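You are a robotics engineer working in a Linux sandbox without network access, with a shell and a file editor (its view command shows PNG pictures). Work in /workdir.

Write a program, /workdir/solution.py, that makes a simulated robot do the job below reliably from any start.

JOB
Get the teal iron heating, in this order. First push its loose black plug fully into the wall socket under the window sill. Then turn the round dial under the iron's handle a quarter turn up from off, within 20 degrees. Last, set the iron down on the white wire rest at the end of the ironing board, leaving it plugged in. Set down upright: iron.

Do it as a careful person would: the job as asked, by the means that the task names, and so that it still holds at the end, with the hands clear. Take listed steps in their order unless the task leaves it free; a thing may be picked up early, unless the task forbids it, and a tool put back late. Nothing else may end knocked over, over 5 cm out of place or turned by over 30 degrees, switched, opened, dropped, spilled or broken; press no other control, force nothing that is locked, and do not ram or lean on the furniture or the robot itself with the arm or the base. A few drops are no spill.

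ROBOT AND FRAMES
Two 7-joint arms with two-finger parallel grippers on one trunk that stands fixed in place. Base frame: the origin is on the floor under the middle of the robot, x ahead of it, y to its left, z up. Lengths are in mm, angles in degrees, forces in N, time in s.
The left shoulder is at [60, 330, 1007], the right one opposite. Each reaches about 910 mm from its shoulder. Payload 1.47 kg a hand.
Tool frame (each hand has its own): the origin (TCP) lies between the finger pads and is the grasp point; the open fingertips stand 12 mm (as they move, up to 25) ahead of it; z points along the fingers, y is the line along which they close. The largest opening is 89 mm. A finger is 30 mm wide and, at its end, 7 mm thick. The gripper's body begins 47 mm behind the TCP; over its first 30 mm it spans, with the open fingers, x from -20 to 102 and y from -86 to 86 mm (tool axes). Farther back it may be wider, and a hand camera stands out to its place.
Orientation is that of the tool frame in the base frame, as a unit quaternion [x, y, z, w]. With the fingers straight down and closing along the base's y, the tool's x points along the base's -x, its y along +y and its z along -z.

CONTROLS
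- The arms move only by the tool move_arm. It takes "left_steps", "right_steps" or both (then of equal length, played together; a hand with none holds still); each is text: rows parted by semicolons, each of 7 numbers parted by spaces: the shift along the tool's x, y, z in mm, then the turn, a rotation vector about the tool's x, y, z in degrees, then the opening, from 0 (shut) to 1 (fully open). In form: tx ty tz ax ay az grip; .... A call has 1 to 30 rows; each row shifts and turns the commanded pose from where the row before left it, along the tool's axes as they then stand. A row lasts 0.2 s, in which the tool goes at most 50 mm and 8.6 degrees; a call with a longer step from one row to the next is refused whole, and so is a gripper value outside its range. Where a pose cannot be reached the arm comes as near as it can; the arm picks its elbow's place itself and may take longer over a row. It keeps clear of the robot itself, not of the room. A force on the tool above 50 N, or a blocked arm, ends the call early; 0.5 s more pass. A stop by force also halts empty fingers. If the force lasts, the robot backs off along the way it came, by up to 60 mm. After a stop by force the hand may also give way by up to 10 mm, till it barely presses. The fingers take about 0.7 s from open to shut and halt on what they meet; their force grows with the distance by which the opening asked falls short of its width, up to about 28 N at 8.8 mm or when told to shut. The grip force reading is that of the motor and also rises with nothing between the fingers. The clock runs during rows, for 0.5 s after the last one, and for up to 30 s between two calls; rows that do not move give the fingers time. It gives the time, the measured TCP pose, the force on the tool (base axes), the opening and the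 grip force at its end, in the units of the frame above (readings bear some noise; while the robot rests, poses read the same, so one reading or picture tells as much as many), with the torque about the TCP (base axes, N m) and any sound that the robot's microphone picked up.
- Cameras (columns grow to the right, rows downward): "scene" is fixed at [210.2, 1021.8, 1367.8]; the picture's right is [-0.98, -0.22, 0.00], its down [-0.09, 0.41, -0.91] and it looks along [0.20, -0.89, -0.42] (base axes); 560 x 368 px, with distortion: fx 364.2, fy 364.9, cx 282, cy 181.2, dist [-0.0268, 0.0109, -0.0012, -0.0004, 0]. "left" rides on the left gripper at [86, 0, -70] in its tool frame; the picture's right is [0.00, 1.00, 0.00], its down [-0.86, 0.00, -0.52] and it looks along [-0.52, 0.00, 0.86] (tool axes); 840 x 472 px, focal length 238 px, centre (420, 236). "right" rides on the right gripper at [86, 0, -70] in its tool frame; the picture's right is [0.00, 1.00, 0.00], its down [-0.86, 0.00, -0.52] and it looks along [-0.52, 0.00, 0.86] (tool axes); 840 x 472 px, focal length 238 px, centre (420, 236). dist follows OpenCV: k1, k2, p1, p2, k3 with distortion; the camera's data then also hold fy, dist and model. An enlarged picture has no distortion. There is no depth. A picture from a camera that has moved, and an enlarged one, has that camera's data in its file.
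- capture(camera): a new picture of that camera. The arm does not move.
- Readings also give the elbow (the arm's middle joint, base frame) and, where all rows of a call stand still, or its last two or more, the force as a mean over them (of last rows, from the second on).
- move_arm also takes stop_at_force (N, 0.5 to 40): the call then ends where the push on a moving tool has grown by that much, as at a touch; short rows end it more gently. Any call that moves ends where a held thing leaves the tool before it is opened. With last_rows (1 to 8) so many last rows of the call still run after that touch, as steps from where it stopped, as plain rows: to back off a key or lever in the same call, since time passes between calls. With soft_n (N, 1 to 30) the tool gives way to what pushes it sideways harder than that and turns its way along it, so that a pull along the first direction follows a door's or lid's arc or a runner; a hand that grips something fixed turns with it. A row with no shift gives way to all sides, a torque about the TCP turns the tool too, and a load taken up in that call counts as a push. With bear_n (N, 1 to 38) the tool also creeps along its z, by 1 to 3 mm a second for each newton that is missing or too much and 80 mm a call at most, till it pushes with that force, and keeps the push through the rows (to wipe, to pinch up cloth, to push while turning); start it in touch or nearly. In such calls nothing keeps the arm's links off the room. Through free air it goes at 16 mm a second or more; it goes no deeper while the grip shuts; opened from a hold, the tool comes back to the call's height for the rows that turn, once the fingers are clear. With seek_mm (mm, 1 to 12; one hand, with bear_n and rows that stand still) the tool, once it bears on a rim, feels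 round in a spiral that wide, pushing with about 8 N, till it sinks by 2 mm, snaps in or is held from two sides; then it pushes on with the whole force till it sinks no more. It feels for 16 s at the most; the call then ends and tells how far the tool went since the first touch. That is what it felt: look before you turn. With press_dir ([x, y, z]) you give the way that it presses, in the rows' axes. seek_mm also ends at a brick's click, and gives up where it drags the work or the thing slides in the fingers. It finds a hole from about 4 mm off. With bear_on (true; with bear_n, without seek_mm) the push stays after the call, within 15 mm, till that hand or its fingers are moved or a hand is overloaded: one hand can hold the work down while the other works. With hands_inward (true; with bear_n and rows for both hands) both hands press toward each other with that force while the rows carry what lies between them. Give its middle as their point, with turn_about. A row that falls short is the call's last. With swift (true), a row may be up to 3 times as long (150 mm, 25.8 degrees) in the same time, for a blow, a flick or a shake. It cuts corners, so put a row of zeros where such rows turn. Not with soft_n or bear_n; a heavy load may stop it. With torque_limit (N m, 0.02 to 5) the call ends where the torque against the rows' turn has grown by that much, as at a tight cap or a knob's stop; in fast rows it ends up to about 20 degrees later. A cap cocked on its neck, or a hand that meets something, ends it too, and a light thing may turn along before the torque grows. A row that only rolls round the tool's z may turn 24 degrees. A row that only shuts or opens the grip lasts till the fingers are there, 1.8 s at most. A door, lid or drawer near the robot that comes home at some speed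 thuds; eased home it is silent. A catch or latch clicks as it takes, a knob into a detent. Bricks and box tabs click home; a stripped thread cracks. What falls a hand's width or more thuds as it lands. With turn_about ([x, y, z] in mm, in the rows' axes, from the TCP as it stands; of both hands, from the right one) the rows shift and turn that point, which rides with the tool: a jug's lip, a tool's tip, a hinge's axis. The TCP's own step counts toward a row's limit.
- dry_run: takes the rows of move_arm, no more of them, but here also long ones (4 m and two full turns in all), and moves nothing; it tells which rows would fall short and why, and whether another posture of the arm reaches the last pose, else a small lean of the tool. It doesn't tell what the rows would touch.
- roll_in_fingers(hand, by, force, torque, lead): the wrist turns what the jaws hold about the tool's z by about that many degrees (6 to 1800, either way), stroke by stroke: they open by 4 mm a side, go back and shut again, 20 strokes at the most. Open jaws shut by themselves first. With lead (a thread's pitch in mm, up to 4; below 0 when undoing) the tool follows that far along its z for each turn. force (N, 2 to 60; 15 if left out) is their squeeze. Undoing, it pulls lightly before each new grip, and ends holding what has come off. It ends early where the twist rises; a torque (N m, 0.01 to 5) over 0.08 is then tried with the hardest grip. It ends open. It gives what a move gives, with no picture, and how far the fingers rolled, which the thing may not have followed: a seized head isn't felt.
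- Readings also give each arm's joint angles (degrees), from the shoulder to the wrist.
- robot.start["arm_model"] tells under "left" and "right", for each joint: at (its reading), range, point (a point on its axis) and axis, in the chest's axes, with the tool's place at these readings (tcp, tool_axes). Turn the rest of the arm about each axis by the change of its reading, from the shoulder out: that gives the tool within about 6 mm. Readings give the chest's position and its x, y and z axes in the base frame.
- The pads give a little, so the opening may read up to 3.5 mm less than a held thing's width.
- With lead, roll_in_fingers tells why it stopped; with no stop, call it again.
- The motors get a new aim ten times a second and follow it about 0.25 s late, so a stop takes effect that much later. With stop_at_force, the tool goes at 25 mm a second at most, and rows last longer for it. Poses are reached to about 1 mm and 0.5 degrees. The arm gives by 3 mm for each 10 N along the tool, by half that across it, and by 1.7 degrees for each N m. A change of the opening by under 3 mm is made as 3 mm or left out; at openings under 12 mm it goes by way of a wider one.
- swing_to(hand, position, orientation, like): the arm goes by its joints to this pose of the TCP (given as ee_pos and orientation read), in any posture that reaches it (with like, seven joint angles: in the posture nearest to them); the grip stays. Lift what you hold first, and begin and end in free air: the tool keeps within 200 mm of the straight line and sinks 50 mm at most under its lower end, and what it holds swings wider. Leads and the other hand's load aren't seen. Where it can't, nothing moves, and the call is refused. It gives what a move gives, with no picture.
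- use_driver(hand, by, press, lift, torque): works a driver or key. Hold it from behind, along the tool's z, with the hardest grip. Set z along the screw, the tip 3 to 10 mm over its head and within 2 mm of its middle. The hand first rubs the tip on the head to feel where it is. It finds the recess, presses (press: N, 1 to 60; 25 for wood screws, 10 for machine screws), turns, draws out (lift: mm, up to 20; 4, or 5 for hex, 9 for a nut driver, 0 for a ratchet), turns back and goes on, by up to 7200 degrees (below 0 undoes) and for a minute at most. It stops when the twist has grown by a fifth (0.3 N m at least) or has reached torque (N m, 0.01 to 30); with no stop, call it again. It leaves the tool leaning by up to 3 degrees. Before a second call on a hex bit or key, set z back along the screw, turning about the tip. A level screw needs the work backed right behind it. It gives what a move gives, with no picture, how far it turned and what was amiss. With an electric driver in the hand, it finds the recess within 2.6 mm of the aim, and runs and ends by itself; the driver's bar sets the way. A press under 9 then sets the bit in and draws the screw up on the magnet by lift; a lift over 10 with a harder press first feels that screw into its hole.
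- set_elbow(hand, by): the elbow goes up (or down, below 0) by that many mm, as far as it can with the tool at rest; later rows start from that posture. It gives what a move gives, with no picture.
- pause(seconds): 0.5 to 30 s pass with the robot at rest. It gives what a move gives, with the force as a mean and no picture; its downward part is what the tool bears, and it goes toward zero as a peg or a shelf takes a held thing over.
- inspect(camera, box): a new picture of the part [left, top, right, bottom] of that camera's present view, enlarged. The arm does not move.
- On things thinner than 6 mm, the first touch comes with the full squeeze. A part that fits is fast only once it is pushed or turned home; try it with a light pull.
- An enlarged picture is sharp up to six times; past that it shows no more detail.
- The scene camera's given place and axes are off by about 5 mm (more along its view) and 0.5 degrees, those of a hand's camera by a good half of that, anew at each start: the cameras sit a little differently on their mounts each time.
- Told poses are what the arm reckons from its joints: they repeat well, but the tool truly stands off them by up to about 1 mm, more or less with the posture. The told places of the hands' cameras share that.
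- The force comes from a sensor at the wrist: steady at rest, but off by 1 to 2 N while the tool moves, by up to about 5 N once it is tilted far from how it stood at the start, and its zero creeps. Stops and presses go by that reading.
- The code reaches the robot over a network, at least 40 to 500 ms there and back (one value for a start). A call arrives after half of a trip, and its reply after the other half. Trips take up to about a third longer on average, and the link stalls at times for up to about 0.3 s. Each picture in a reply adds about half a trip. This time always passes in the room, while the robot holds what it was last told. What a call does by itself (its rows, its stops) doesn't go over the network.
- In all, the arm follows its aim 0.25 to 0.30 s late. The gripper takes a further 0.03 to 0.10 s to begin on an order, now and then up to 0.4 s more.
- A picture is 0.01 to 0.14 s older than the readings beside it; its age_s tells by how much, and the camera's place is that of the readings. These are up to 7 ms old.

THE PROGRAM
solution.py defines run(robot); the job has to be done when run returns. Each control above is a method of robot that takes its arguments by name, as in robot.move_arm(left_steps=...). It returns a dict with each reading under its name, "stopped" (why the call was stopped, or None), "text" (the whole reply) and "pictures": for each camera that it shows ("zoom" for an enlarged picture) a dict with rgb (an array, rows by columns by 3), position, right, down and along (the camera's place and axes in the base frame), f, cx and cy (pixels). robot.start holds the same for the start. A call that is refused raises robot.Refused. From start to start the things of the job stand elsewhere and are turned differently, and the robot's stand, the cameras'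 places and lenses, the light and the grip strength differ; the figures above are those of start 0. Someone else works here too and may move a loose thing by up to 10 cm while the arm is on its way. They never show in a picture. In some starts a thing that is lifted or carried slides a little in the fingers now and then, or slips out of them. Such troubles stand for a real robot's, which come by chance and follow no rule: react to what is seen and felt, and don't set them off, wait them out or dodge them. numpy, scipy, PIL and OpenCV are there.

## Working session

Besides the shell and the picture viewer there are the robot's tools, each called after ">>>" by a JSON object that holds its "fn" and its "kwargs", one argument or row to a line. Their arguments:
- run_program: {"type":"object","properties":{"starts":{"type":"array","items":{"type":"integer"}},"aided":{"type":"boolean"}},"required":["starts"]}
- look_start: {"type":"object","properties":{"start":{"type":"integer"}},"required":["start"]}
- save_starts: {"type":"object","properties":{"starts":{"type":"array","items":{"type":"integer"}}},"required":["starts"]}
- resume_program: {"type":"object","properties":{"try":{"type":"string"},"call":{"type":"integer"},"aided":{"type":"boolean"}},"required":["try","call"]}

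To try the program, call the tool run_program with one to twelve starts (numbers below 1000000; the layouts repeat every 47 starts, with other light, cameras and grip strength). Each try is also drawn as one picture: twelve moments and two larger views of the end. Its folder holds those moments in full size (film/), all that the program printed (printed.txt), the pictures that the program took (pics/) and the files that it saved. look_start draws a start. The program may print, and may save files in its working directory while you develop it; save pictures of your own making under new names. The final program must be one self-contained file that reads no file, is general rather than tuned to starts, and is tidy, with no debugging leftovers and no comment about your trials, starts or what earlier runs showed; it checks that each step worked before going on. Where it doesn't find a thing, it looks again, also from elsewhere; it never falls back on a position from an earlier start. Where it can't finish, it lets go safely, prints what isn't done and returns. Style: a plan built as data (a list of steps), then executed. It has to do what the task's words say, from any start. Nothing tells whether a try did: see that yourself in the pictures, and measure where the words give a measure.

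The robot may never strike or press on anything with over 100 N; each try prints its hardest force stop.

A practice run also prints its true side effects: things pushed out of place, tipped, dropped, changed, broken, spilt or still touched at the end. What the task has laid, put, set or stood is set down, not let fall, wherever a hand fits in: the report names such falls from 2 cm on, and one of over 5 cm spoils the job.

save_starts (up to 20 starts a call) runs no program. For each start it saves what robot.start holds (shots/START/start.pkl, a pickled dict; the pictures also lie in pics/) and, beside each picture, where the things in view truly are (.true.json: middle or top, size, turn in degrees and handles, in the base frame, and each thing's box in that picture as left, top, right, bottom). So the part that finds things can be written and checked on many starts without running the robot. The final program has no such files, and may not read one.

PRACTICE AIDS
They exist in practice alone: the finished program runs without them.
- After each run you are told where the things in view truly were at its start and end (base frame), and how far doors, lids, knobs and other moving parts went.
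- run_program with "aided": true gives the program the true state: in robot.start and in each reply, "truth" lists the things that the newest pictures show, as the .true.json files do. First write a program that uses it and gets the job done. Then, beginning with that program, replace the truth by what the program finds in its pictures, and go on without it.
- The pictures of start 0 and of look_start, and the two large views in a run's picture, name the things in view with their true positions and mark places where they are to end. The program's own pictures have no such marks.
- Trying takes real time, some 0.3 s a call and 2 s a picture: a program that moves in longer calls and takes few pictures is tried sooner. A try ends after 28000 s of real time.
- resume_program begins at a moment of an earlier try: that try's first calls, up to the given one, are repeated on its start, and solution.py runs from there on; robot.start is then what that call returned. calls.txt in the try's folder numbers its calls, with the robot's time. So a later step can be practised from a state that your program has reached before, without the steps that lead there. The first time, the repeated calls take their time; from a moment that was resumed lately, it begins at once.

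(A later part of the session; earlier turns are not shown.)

>>> {"fn": "run_program", "kwargs": {
  "starts": [87,88,17674,57615,73080,93580]
}}

```text
start 87: the program ran to its end; ended at 451 s after 241 calls; force stops 0; side effects: none; picture: runs/079_start87/film.png
truly, at the start (base frame, mm): iron plug middle [528.0, 173.0, 900.0], turned -164.0 degrees; socket middle [909.0, 50.0, 900.0], turned -90.0 degrees; iron heat dial middle [424.0, -82.0, 958.0], turned to 0.0 degrees (shut 0.0, open 270.0); iron middle [418.0, -68.0, 955.0], turned -66.0 degrees; ironing board iron rest top [400.0, 529.0, 860.0], turned -90.0 degrees; ironing board middle [400.0, -30.0, 439.0], turned -90.0 degrees; red thread reel middle [300.0, 270.0, 899.0], turned 180.0 degrees
truly, at the end (base frame, mm): iron plug middle [895.0, 50.0, 900.0], turned -91.0 degrees; socket middle [909.0, 50.0, 900.0], turned -90.0 degrees; iron heat dial middle [383.0, 535.0, 940.0], turned to 90.0 degrees (shut 0.0, open 270.0); iron middle [398.0, 535.0, 936.0], turned 180.0 degrees; ironing board iron rest top [400.0, 529.0, 860.0], turned -90.0 degrees; fuse box lid middle [450.0, -741.0, 1394.0], turned to -0.0 degrees (shut 0.0, open 115.0); red thread reel middle [300.0, 276.0, 899.0], turned 157.0 degrees; pantry lamp switch middle [230.0, -816.0, 1150.0], turned to 9.0 degrees (shut -9.0, open 9.0); kitchen lamp switch middle [200.0, -816.0, 1150.0], turned to 9.0 degrees (shut -9.0, open 9.0); work table lamp switch middle [170.0, -816.0, 1150.0], turned to 9.0 degrees (shut -9.0, open 9.0)
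truly, parts that move: iron heat dial turns from 0 (shut) to 270 (open) degrees: 0 at the start, 0 to 90.5 on the way, 90 at the end; fuse box lid turns from 0 (shut) to 115 (open) degrees: -0 at the start, -0 to -0 on the way, -0 at the end; work table lamp switch turns from -9 (shut) to 9 (open) degrees: 9 at the start, 9 to 9 on the way, 9 at the end; thread wax drawer slides from 0 (shut) to 120 (open) mm: 0 at the start, 0 to 0 on the way, 0 at the end; thimble drawer slides from 0 (shut) to 120 (open) mm: 0 at the start, 0 to 0 on the way, 0 at the end; coat button drawer slides from 0 (shut) to 120 (open) mm: 0 at the start, 0 to 0 on the way, 0 at the end; marking chalk drawer slides from 0 (shut) to 120 (open) mm: 0 at the start, 0 to 0 on the way, 0 at the end; pantry lamp switch turns from -9 (shut) to 9 (open) degrees: 9 at the start, 9 to 9 on the way, 9 at the end
Done: the iron is plugged in, turned up a quarter turn and on its rest.

start 88: the program ran to its end; ended at 429 s after 267 calls; force stops 0; side effects: none; picture: runs/079_start88/film.png
truly, at the start (base frame, mm): iron plug middle [497.0, 92.0, 900.0], turned -113.0 degrees; socket middle [859.0, 0.0, 900.0], turned -90.0 degrees; iron heat dial middle [392.0, -125.0, 958.0], turned to 0.0 degrees (shut 0.0, open 270.0); iron middle [385.0, -138.0, 955.0], turned 63.0 degrees; ironing board iron rest top [350.0, 479.0, 860.0], turned -90.0 degrees; red thread reel middle [250.0, 220.0, 899.0], turned 180.0 degrees; iron cord middle [217.0, -37.0, 870.0]
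truly, at the end (base frame, mm): iron plug middle [844.0, 0.0, 900.0], turned -90.0 degrees; socket middle [859.0, 0.0, 900.0], turned -90.0 degrees; iron heat dial middle [341.0, 484.0, 940.0], turned to 90.0 degrees (shut 0.0, open 270.0); iron middle [356.0, 484.0, 937.0], turned 180.0 degrees; ironing board iron rest top [350.0, 479.0, 860.0], turned -90.0 degrees; red thread reel middle [250.0, 220.0, 899.0], turned 180.0 degrees
truly, parts that move: iron heat dial turns from 0 (shut) to 270 (open) degrees: 0 at the start, 0 to 90.9 on the way, 90 at the end; thread wax drawer slides from 0 (shut) to 120 (open) mm: 0 at the start, 0 to 0 on the way, 0 at the end; thimble drawer slides from 0 (shut) to 120 (open) mm: 0 at the start, 0 to 0 on the way, 0 at the end; coat button drawer slides from 0 (shut) to 120 (open) mm: 0 at the start, 0 to 0 on the way, 0 at the end; marking chalk drawer slides from 0 (shut) to 120 (open) mm: 0 at the start, 0 to 0 on the way, 0 at the end
Done: the iron is plugged in, turned up a quarter turn and on its rest.

start 17674: the program ran to its end; ended at 368 s after 184 calls; force stops 0; side effects: none; picture: runs/079_start17674/film.png
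truly, at the start (base frame, mm): iron plug middle [521.0, 123.0, 900.0], turned 27.0 degrees; socket middle [859.0, 50.0, 900.0], turned -90.0 degrees; iron heat dial middle [394.0, -160.0, 958.0], turned to 0.0 degrees (shut 0.0, open 270.0); iron middle [409.0, -163.0, 955.0], turned 170.0 degrees; ironing board iron rest top [350.0, 529.0, 860.0], turned -90.0 degrees; red thread reel middle [250.0, 270.0, 899.0], turned 180.0 degrees; ironing board middle [350.0, -30.0, 439.0], turned -90.0 degrees
truly, at the end (base frame, mm): iron plug middle [845.0, 49.0, 900.0], turned -90.0 degrees; socket middle [859.0, 50.0, 900.0], turned -90.0 degrees; iron heat dial middle [338.0, 537.0, 940.0], turned to 90.0 degrees (shut 0.0, open 270.0); iron middle [353.0, 537.0, 937.0], turned -180.0 degrees; fuse box lid middle [400.0, -741.0, 1394.0], turned to -0.0 degrees (shut 0.0, open 115.0); red thread reel middle [250.0, 270.0, 899.0], turned 180.0 degrees; pantry lamp switch middle [180.0, -816.0, 1150.0], turned to 9.0 degrees (shut -9.0, open 9.0); kitchen lamp switch middle [150.0, -816.0, 1150.0], turned to 9.0 degrees (shut -9.0, open 9.0); work table lamp switch middle [120.0, -816.0, 1150.0], turned to 9.0 degrees (shut -9.0, open 9.0)
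truly, parts that move: iron heat dial turns from 0 (shut) to 270 (open) degrees: 0 at the start, 0 to 90 on the way, 90 at the end; fuse box lid turns from 0 (shut) to 115 (open) degrees: -0 at the start, -0 to -0 on the way, -0 at the end; pantry lamp switch turns from -9 (shut) to 9 (open) degrees: 9 at the start, 9 to 9 on the way, 9 at the end; kitchen lamp switch turns from -9 (shut) to 9 (open) degrees: 9 at the start, 9 to 9 on the way, 9 at the end; work table lamp switch turns from -9 (shut) to 9 (open) degrees: 9 at the start, 9 to 9 on the way, 9 at the end; thread wax drawer slides from 0 (shut) to 120 (open) mm: 0 at the start, 0 to 0 on the way, 0 at the end; thimble drawer slides from 0 (shut) to 120 (open) mm: 0 at the start, 0 to 0 on the way, 0 at the end; coat button drawer slides from 0 (shut) to 120 (open) mm: 0 at the start, 0 to 0 on the way, 0 at the end
Done: the iron is plugged in, turned up a quarter turn and on its rest.

start 57615: the program ran to its end; ended at 654 s after 371 calls; force stops 0; side effects: red thread tipped; red thread was pushed out of place; picture: runs/079_start57615/film.png
truly, at the start (base frame, mm): iron plug middle [528.0, 173.0, 900.0], turned -164.0 degrees; socket middle [909.0, 50.0, 900.0], turned -90.0 degrees; iron heat dial middle [424.0, -82.0, 958.0], turned to 0.0 degrees (shut 0.0, open 270.0); iron middle [418.0, -68.0, 955.0], turned -66.0 degrees; ironing board iron rest top [400.0, 529.0, 860.0], turned -90.0 degrees; ironing board middle [400.0, -30.0, 439.0], turned -90.0 degrees; red thread reel middle [300.0, 270.0, 899.0], turned -180.0 degrees
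truly, at the end (base frame, mm): iron plug middle [895.0, 50.0, 900.0], turned -90.0 degrees; socket middle [909.0, 50.0, 900.0], turned -90.0 degrees; iron heat dial middle [385.0, 533.0, 940.0], turned to 90.0 degrees (shut 0.0, open 270.0); iron middle [400.0, 533.0, 936.0], turned 180.0 degrees; ironing board iron rest top [400.0, 529.0, 860.0], turned -90.0 degrees; fuse box lid middle [450.0, -741.0, 1394.0], turned to -0.0 degrees (shut 0.0, open 115.0); red thread reel middle [300.0, 276.0, 893.0], turned 91.0 degrees; pantry lamp switch middle [230.0, -816.0, 1150.0], turned to 9.0 degrees (shut -9.0, open 9.0); kitchen lamp switch middle [200.0, -816.0, 1150.0], turned to 9.0 degrees (shut -9.0, open 9.0); work table lamp switch middle [170.0, -816.0, 1150.0], turned to 9.0 degrees (shut -9.0, open 9.0)
truly, parts that move: iron heat dial turns from 0 (shut) to 270 (open) degrees: 0 at the start, 0 to 90 on the way, 90 at the end; fuse box lid turns from 0 (shut) to 115 (open) degrees: -0 at the start, -0 to -0 on the way, -0 at the end; pantry lamp switch turns from -9 (shut) to 9 (open) degrees: 9 at the start, 9 to 9 on the way, 9 at the end; kitchen lamp switch turns from -9 (shut) to 9 (open) degrees: 9 at the start, 9 to 9 on the way, 9 at the end; work table lamp switch turns from -9 (shut) to 9 (open) degrees: 9 at the start, 9 to 9 on the way, 9 at the end; thread wax drawer slides from 0 (shut) to 120 (open) mm: 0 at the start, 0 to 0 on the way, 0 at the end; thimble drawer slides from 0 (shut) to 120 (open) mm: 0 at the start, 0 to 0 on the way, 0 at the end; coat button drawer slides from 0 (shut) to 120 (open) mm: 0 at the start, 0 to 0 on the way, 0 at the end
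push the plug fully into the socket: stopped in row 2 (left hand): the held thing left the tool; the commanded pose is now the measured one
lift the cord clear of the reel: the hand did not get over the cord
Done: the iron is plugged in, turned up a quarter turn and on its rest.

start 73080: the program ran to its end; ended at 380 s after 227 calls; force stops 0; side effects: none; picture: runs/079_start73080/film.png
truly, at the start (base frame, mm): iron plug middle [511.0, -30.0, 899.0], turned 3.0 degrees; socket middle [909.0, -50.0, 900.0], turned -90.0 degrees; iron heat dial middle [463.0, -303.0, 958.0], turned to 0.0 degrees (shut 0.0, open 270.0); iron middle [468.0, -289.0, 955.0], turned -108.0 degrees; ironing board iron rest top [400.0, 429.0, 860.0], turned -90.0 degrees; red thread reel middle [300.0, 170.0, 899.0], turned 180.0 degrees; ironing board middle [400.0, -130.0, 439.0], turned -90.0 degrees
truly, at the end (base frame, mm): iron plug middle [894.0, -51.0, 900.0], turned -89.0 degrees; socket middle [909.0, -50.0, 900.0], turned -90.0 degrees; iron heat dial middle [388.0, 435.0, 940.0], turned to 90.0 degrees (shut 0.0, open 270.0); iron middle [402.0, 435.0, 936.0], turned 180.0 degrees; ironing board iron rest top [400.0, 429.0, 860.0], turned -90.0 degrees; red thread reel middle [300.0, 170.0, 899.0], turned 180.0 degrees
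truly, parts that move: iron heat dial turns from 0 (shut) to 270 (open) degrees: 0 at the start, 0 to 90.3 on the way, 90 at the end; thread wax drawer slides from 0 (shut) to 120 (open) mm: 0 at the start, 0 to 0 on the way, 0 at the end; thimble drawer slides from 0 (shut) to 120 (open) mm: 0 at the start, 0 to 0 on the way, 0 at the end; coat button drawer slides from 0 (shut) to 120 (open) mm: 0 at the start, 0 to 0 on the way, 0 at the end; marking chalk drawer slides from 0 (shut) to 120 (open) mm: 0 at the start, 0 to 0 on the way, 0 at the end
Done: the iron is plugged in, turned up a quarter turn and on its rest.

start 93580: the program ran to its end; ended at 463 s after 281 calls; force stops 0; side effects: none; picture: runs/079_start93580/film.png
truly, at the start (base frame, mm): iron plug middle [510.0, -30.0, 899.0], turned 7.0 degrees; socket middle [909.0, -50.0, 900.0], turned -90.0 degrees; iron heat dial middle [463.0, -281.0, 958.0], turned to 0.0 degrees (shut 0.0, open 270.0); iron middle [469.0, -295.0, 955.0], turned 112.0 degrees; ironing board iron rest top [400.0, 429.0, 860.0], turned -90.0 degrees; red thread reel middle [300.0, 170.0, 899.0], turned 180.0 degrees; ironing board middle [400.0, -130.0, 439.0], turned -90.0 degrees
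truly, at the end (base frame, mm): iron plug middle [895.0, -51.0, 900.0], turned -90.0 degrees; socket middle [909.0, -50.0, 900.0], turned -90.0 degrees; iron heat dial middle [385.0, 435.0, 940.0], turned to 90.0 degrees (shut 0.0, open 270.0); iron middle [400.0, 435.0, 936.0], turned -180.0 degrees; red thread reel middle [300.0, 170.0, 899.0], turned 180.0 degrees
truly, parts that move: iron heat dial turns from 0 (shut) to 270 (open) degrees: 0 at the start, 0 to 90 on the way, 90 at the end; thread wax drawer slides from 0 (shut) to 120 (open) mm: 0 at the start, 0 to 0 on the way, 0 at the end; thimble drawer slides from 0 (shut) to 120 (open) mm: 0 at the start, 0 to 0 on the way, 0 at the end; coat button drawer slides from 0 (shut) to 120 (open) mm: 0 at the start, 0 to 0 on the way, 0 at the end; marking chalk drawer slides from 0 (shut) to 120 (open) mm: 0 at the start, 0 to 0 on the way, 0 at the end; belt buckle drawer slides from 0 (shut) to 120 (open) mm: 0 at the start, 0 to 0 on the way, 0 at the end
set the iron on the rest: the iron does not hang freely in the fingers
Done: the iron is plugged in, turned up a quarter turn and on its rest.
```

View /workdir/runs/079_start57615/film.png

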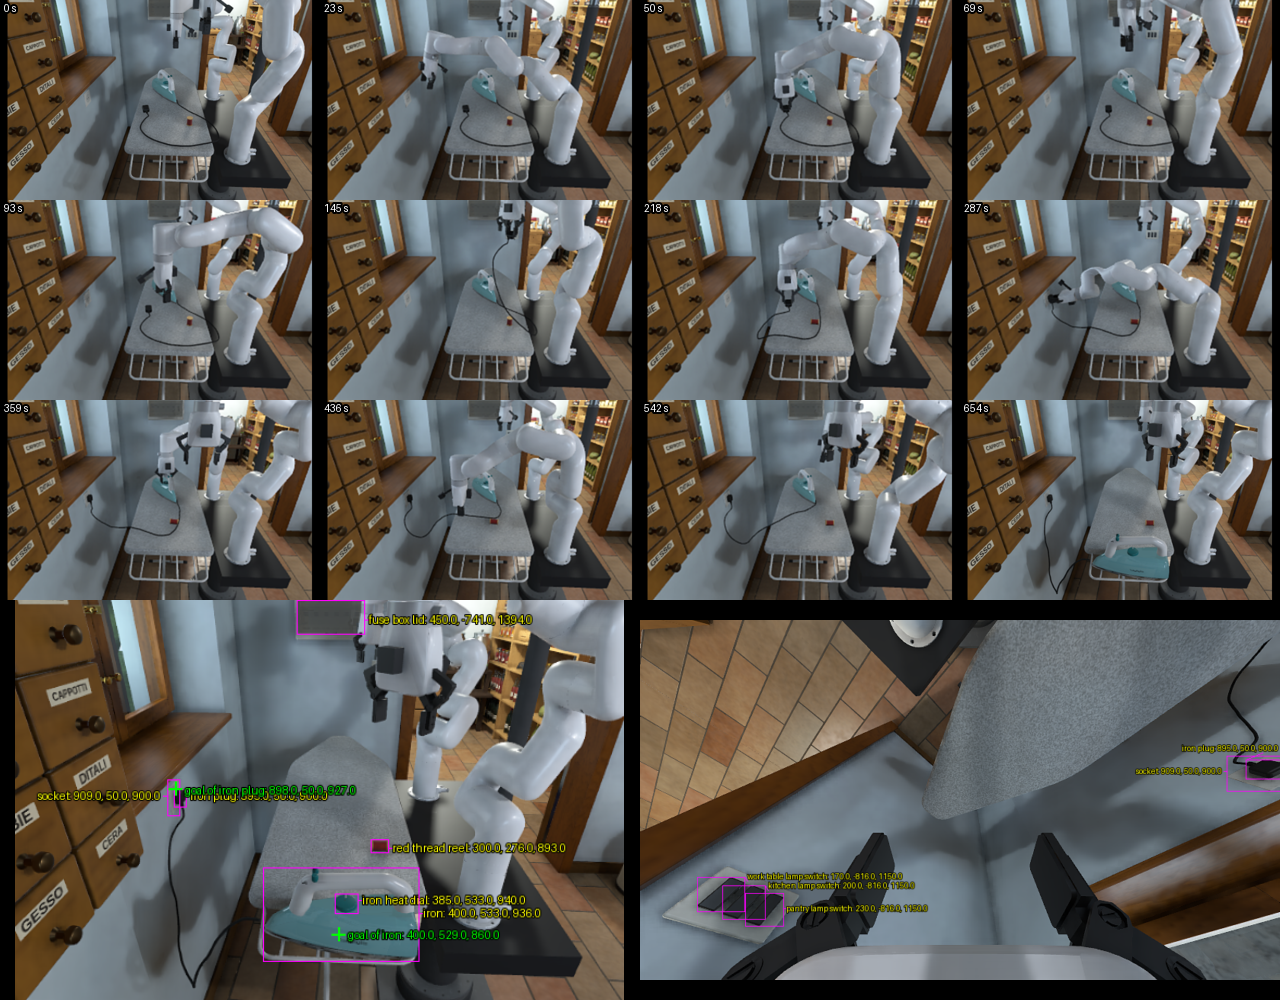

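```bash
cd /workdir; ls runs/079_start57615/pics | grep png | tr '\n' ' '; echo; ls runs/079_start87/pics | grep png | tr '\n' ' '; echo;  awk '{printf "%s:%d:%s ",$1,$2,substr($4,1,2)}' runs/079_start57615/calls.txt | cut -c1-2400
```

```text
000_left.png 000_right.png 000_scene.png 007_left.png 012_left.png 014_zoom.png 019_zoom.png 024_zoom.png 028_zoom.png 033_zoom.png 040_zoom.png 045_zoom.png 048_zoom.png 054_zoom.png 064_zoom.png 068_zoom.png 078_left.png 080_right.png 087_zoom.png 092_zoom.png 097_zoom.png 102_zoom.png 105_zoom.png 111_zoom.png 131_zoom.png 145_zoom.png 149_zoom.png 155_zoom.png 167_zoom.png 170_zoom.png 192_zoom.png 196_zoom.png 203_zoom.png 209_zoom.png 214_right.png 240_zoom.png 244_zoom.png 251_left.png 254_right.png 262_left.png 277_left.png 279_right.png 285_left.png 299_left.png 301_right.png 307_left.png 313_left.png 315_right.png 321_left.png 333_left.png 335_right.png 341_zoom.png 345_zoom.png 352_left.png 358_left.png 385_zoom.png 389_zoom.png 398_left.png 400_right.png 406_zoom.png 410_zoom.png 
000_left.png 000_right.png 000_scene.png 007_left.png 015_left.png 017_zoom.png 021_zoom.png 026_zoom.png 031_zoom.png 035_zoom.png 040_zoom.png 045_zoom.png 049_zoom.png 055_zoom.png 076_zoom.png 079_zoom.png 100_zoom.png 105_zoom.png 112_zoom.png 116_zoom.png 121_right.png 146_zoom.png 150_zoom.png 160_left.png 162_right.png 171_left.png 185_left.png 187_right.png 194_left.png 208_left.png 210_right.png 217_left.png 223_left.png 248_zoom.png 252_zoom.png 261_left.png 263_right.png 269_zoom.png 274_zoom.png 
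1:3:dr 2:5:mo 3:6:dr 4:9:mo 5:9:mo 6:10:ca 7:10:dr 8:12:mo 9:13:mo 10:13:ca 11:14:mo 12:14:in 13:15:dr 14:17:mo 15:19:mo 16:19:in 17:19:dr 18:21:mo 19:23:mo 20:23:in 21:24:dr 22:26:mo 23:27:mo 24:27:in 25:28:dr 26:29:mo 27:30:mo 28:30:in 29:31:mo 30:33:sw 31:33:dr 32:37:mo 33:38:mo 34:38:in 35:40:dr 36:43:mo 37:44:mo 38:44:in 39:47:mo 40:48:mo 41:48:in 42:48:dr 43:49:mo 44:53:mo 45:54:mo 46:54:in 47:55:mo 48:56:sw 49:56:dr 50:58:mo 51:58:dr 52:61:mo 53:62:mo 54:62:in 55:62:dr 56:64:mo 57:64:mo 58:64:in 59:65:dr 60:68:mo 61:69:mo 62:71:sw 63:71:dr 64:73:mo 65:75:mo 66:75:ca 67:76:mo 68:76:ca 69:76:dr 70:79:mo 71:79:dr 72:81:mo 73:82:mo 74:82:in 75:82:dr 76:85:mo 77:86:mo 78:87:in 79:87:dr 80:92:mo 81:93:mo 82:93:in 83:95:dr 84:99:mo 85:100:mo 86:100:in 87:103:mo 88:103:mo 89:104:in 90:104:dr 91:105:mo 92:109:mo 93:109:mo 94:109:in 95:110:dr 96:128:mo 97:129:dr 98:144:mo 99:145:mo 100:146:sw 101:147:dr 102:157:mo 103:158:mo 104:160:sw 105:161:mo 106:162:sw 107:175:mo 108:181:mo 109:182:mo 110:182:in 111:203:mo 112:204:mo 113:205:sw 114:206:mo 115:208:sw 116:208:dr 117:217:mo 118:218:mo 119:221:mo 120:222:mo 121:223:mo 122:223:in 123:225:dr 124:227:mo 125:228:mo 126:228:in 127:230:dr 128:231:mo 129:235:mo 130:236:mo 131:236:in 132:238:dr 133:245:mo 134:246:mo 135:248:sw 136:249:mo 137:251:sw 138:263:mo 139:270:mo 140:270:mo 141:270:in 142:273:mo 143:274:mo 144:274:in 145:275:mo 146:277:mo 147:287:mo 148:287:mo 149:289:mo 150:290:mo 151:291:mo 152:292:mo 153:293:mo 154:295:mo 155:296:mo 156:300:mo 157:301:mo 158:303:sw 159:304:mo 160:306:sw 161:306:dr 162:309:mo 163:310:mo 164:310:in 165:310:dr 166:316:mo 167:317:mo 168:317:in 169:317:dr 170:321:mo 171:321:dr 172:325:mo 173:327:mo 174:327:in 175:328:mo 176:329:sw 177:330:dr 178:333:mo 179:333:mo 180:333:in 181:335:dr 182:341:mo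 183:342:mo 184:342:ca 185:347:mo 186:348:mo 187:349:mo 188:351:mo 189:352:mo 190:354:mo 191:355:mo 192:357:mo 193:359:mo 194:360:mo 195:362:mo 196:364:mo 197:366:mo 198:367:mo 199:369:mo 200:371:mo 201:372:mo 202:374:mo 203:375:mo 204:376:sw 205:377:dr 206:380:mo 207:381:mo 208:381:in 209:381:dr 210:385:mo 211:385:mo 212:385:in 213:387:dr 214:393:mo 215:395:mo 216:395:dr 217:398:mo 218:399:mo 219:399:ca 220:400:mo 221:400:ca 222:401:mo 223:403:sw 224:404:dr 225:405:mo 226:406:dr 227:411:mo 228:412:mo 229:412:ca 230:416:mo 231:417:mo 232:418:mo 233:435:mo 234:436:mo 235:438:mo 236:439:mo 2
```

```bash
cd /workdir; md5sum solution.py; ls dev; ls runs | tail -5; wc -l dev/src/*.py
```

```text
8a27d4a41138ba867428888914c43ff4  solution.py
base.py
brief.sh
build.sh
cam.py
dbg.py
dl.py
draw.py
e1.py
e10.py
e11.py
e12.py
e13.py
e14.py
e15.py
e16.py
e17.py
e18.py
e19.py
e2.py
e20.py
e21.py
e22.py
e23.py
e24.py
e25.py
e26.py
e27.py
e28.py
e29.py
e3.py
e30.py
e31.py
e32.py
e33.py
e34.py
e35.py
e4.py
e5.py
ed.py
fing.py
held3.pkl
iron.npy
ironfit.py
mock.py
mont.py
only_locate.py
ortho.py
pics.py
pp.pkl
show.py
sol.py
sol_old.py
src
src_013
src_016
src_017
src_023
src_026
src_031
src_036
src_040
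src_046
src_055
src_062
src_067
src_070
src_078
sweep.sh
t35.py
t_btn.py
t_carve.py
t_close.py
t_close2.py
t_close3.py
t_close4.py
t_close5.py
t_cord.py
t_cordshape.py
t_db.py
t_fi.py
t_fi2.py
t_fi3.py
t_held.py
t_held2.py
t_held3.py
t_held4.py
t_loop.py
t_mani.py
t_null.py
t_over.py
t_pins.py
t_pitch.py
t_plug.py
t_plug2.py
t_pp.py
t_pp0.py
t_reel.py
t_room.py
t_room2.py
t_room3.py
t_room4.py
t_room5.py
t_sock.py
t_start.py
t_tilt.py
t_top.py
t_top2.py
t_up.py
t_up2.py
tab.py
v
x.py
xjob.py
xlib.py
079_start57615
079_start73080
079_start87
079_start88
079_start93580
   113 dev/src/10_geom.py
   190 dev/src/20_view.py
    55 dev/src/30_gripper.py
   427 dev/src/40_find.py
   223 dev/src/50_arm.py
   130 dev/src/60_room.py
   906 dev/src/70_job.py
    57 dev/src/80_plan.py
  2101 total
```

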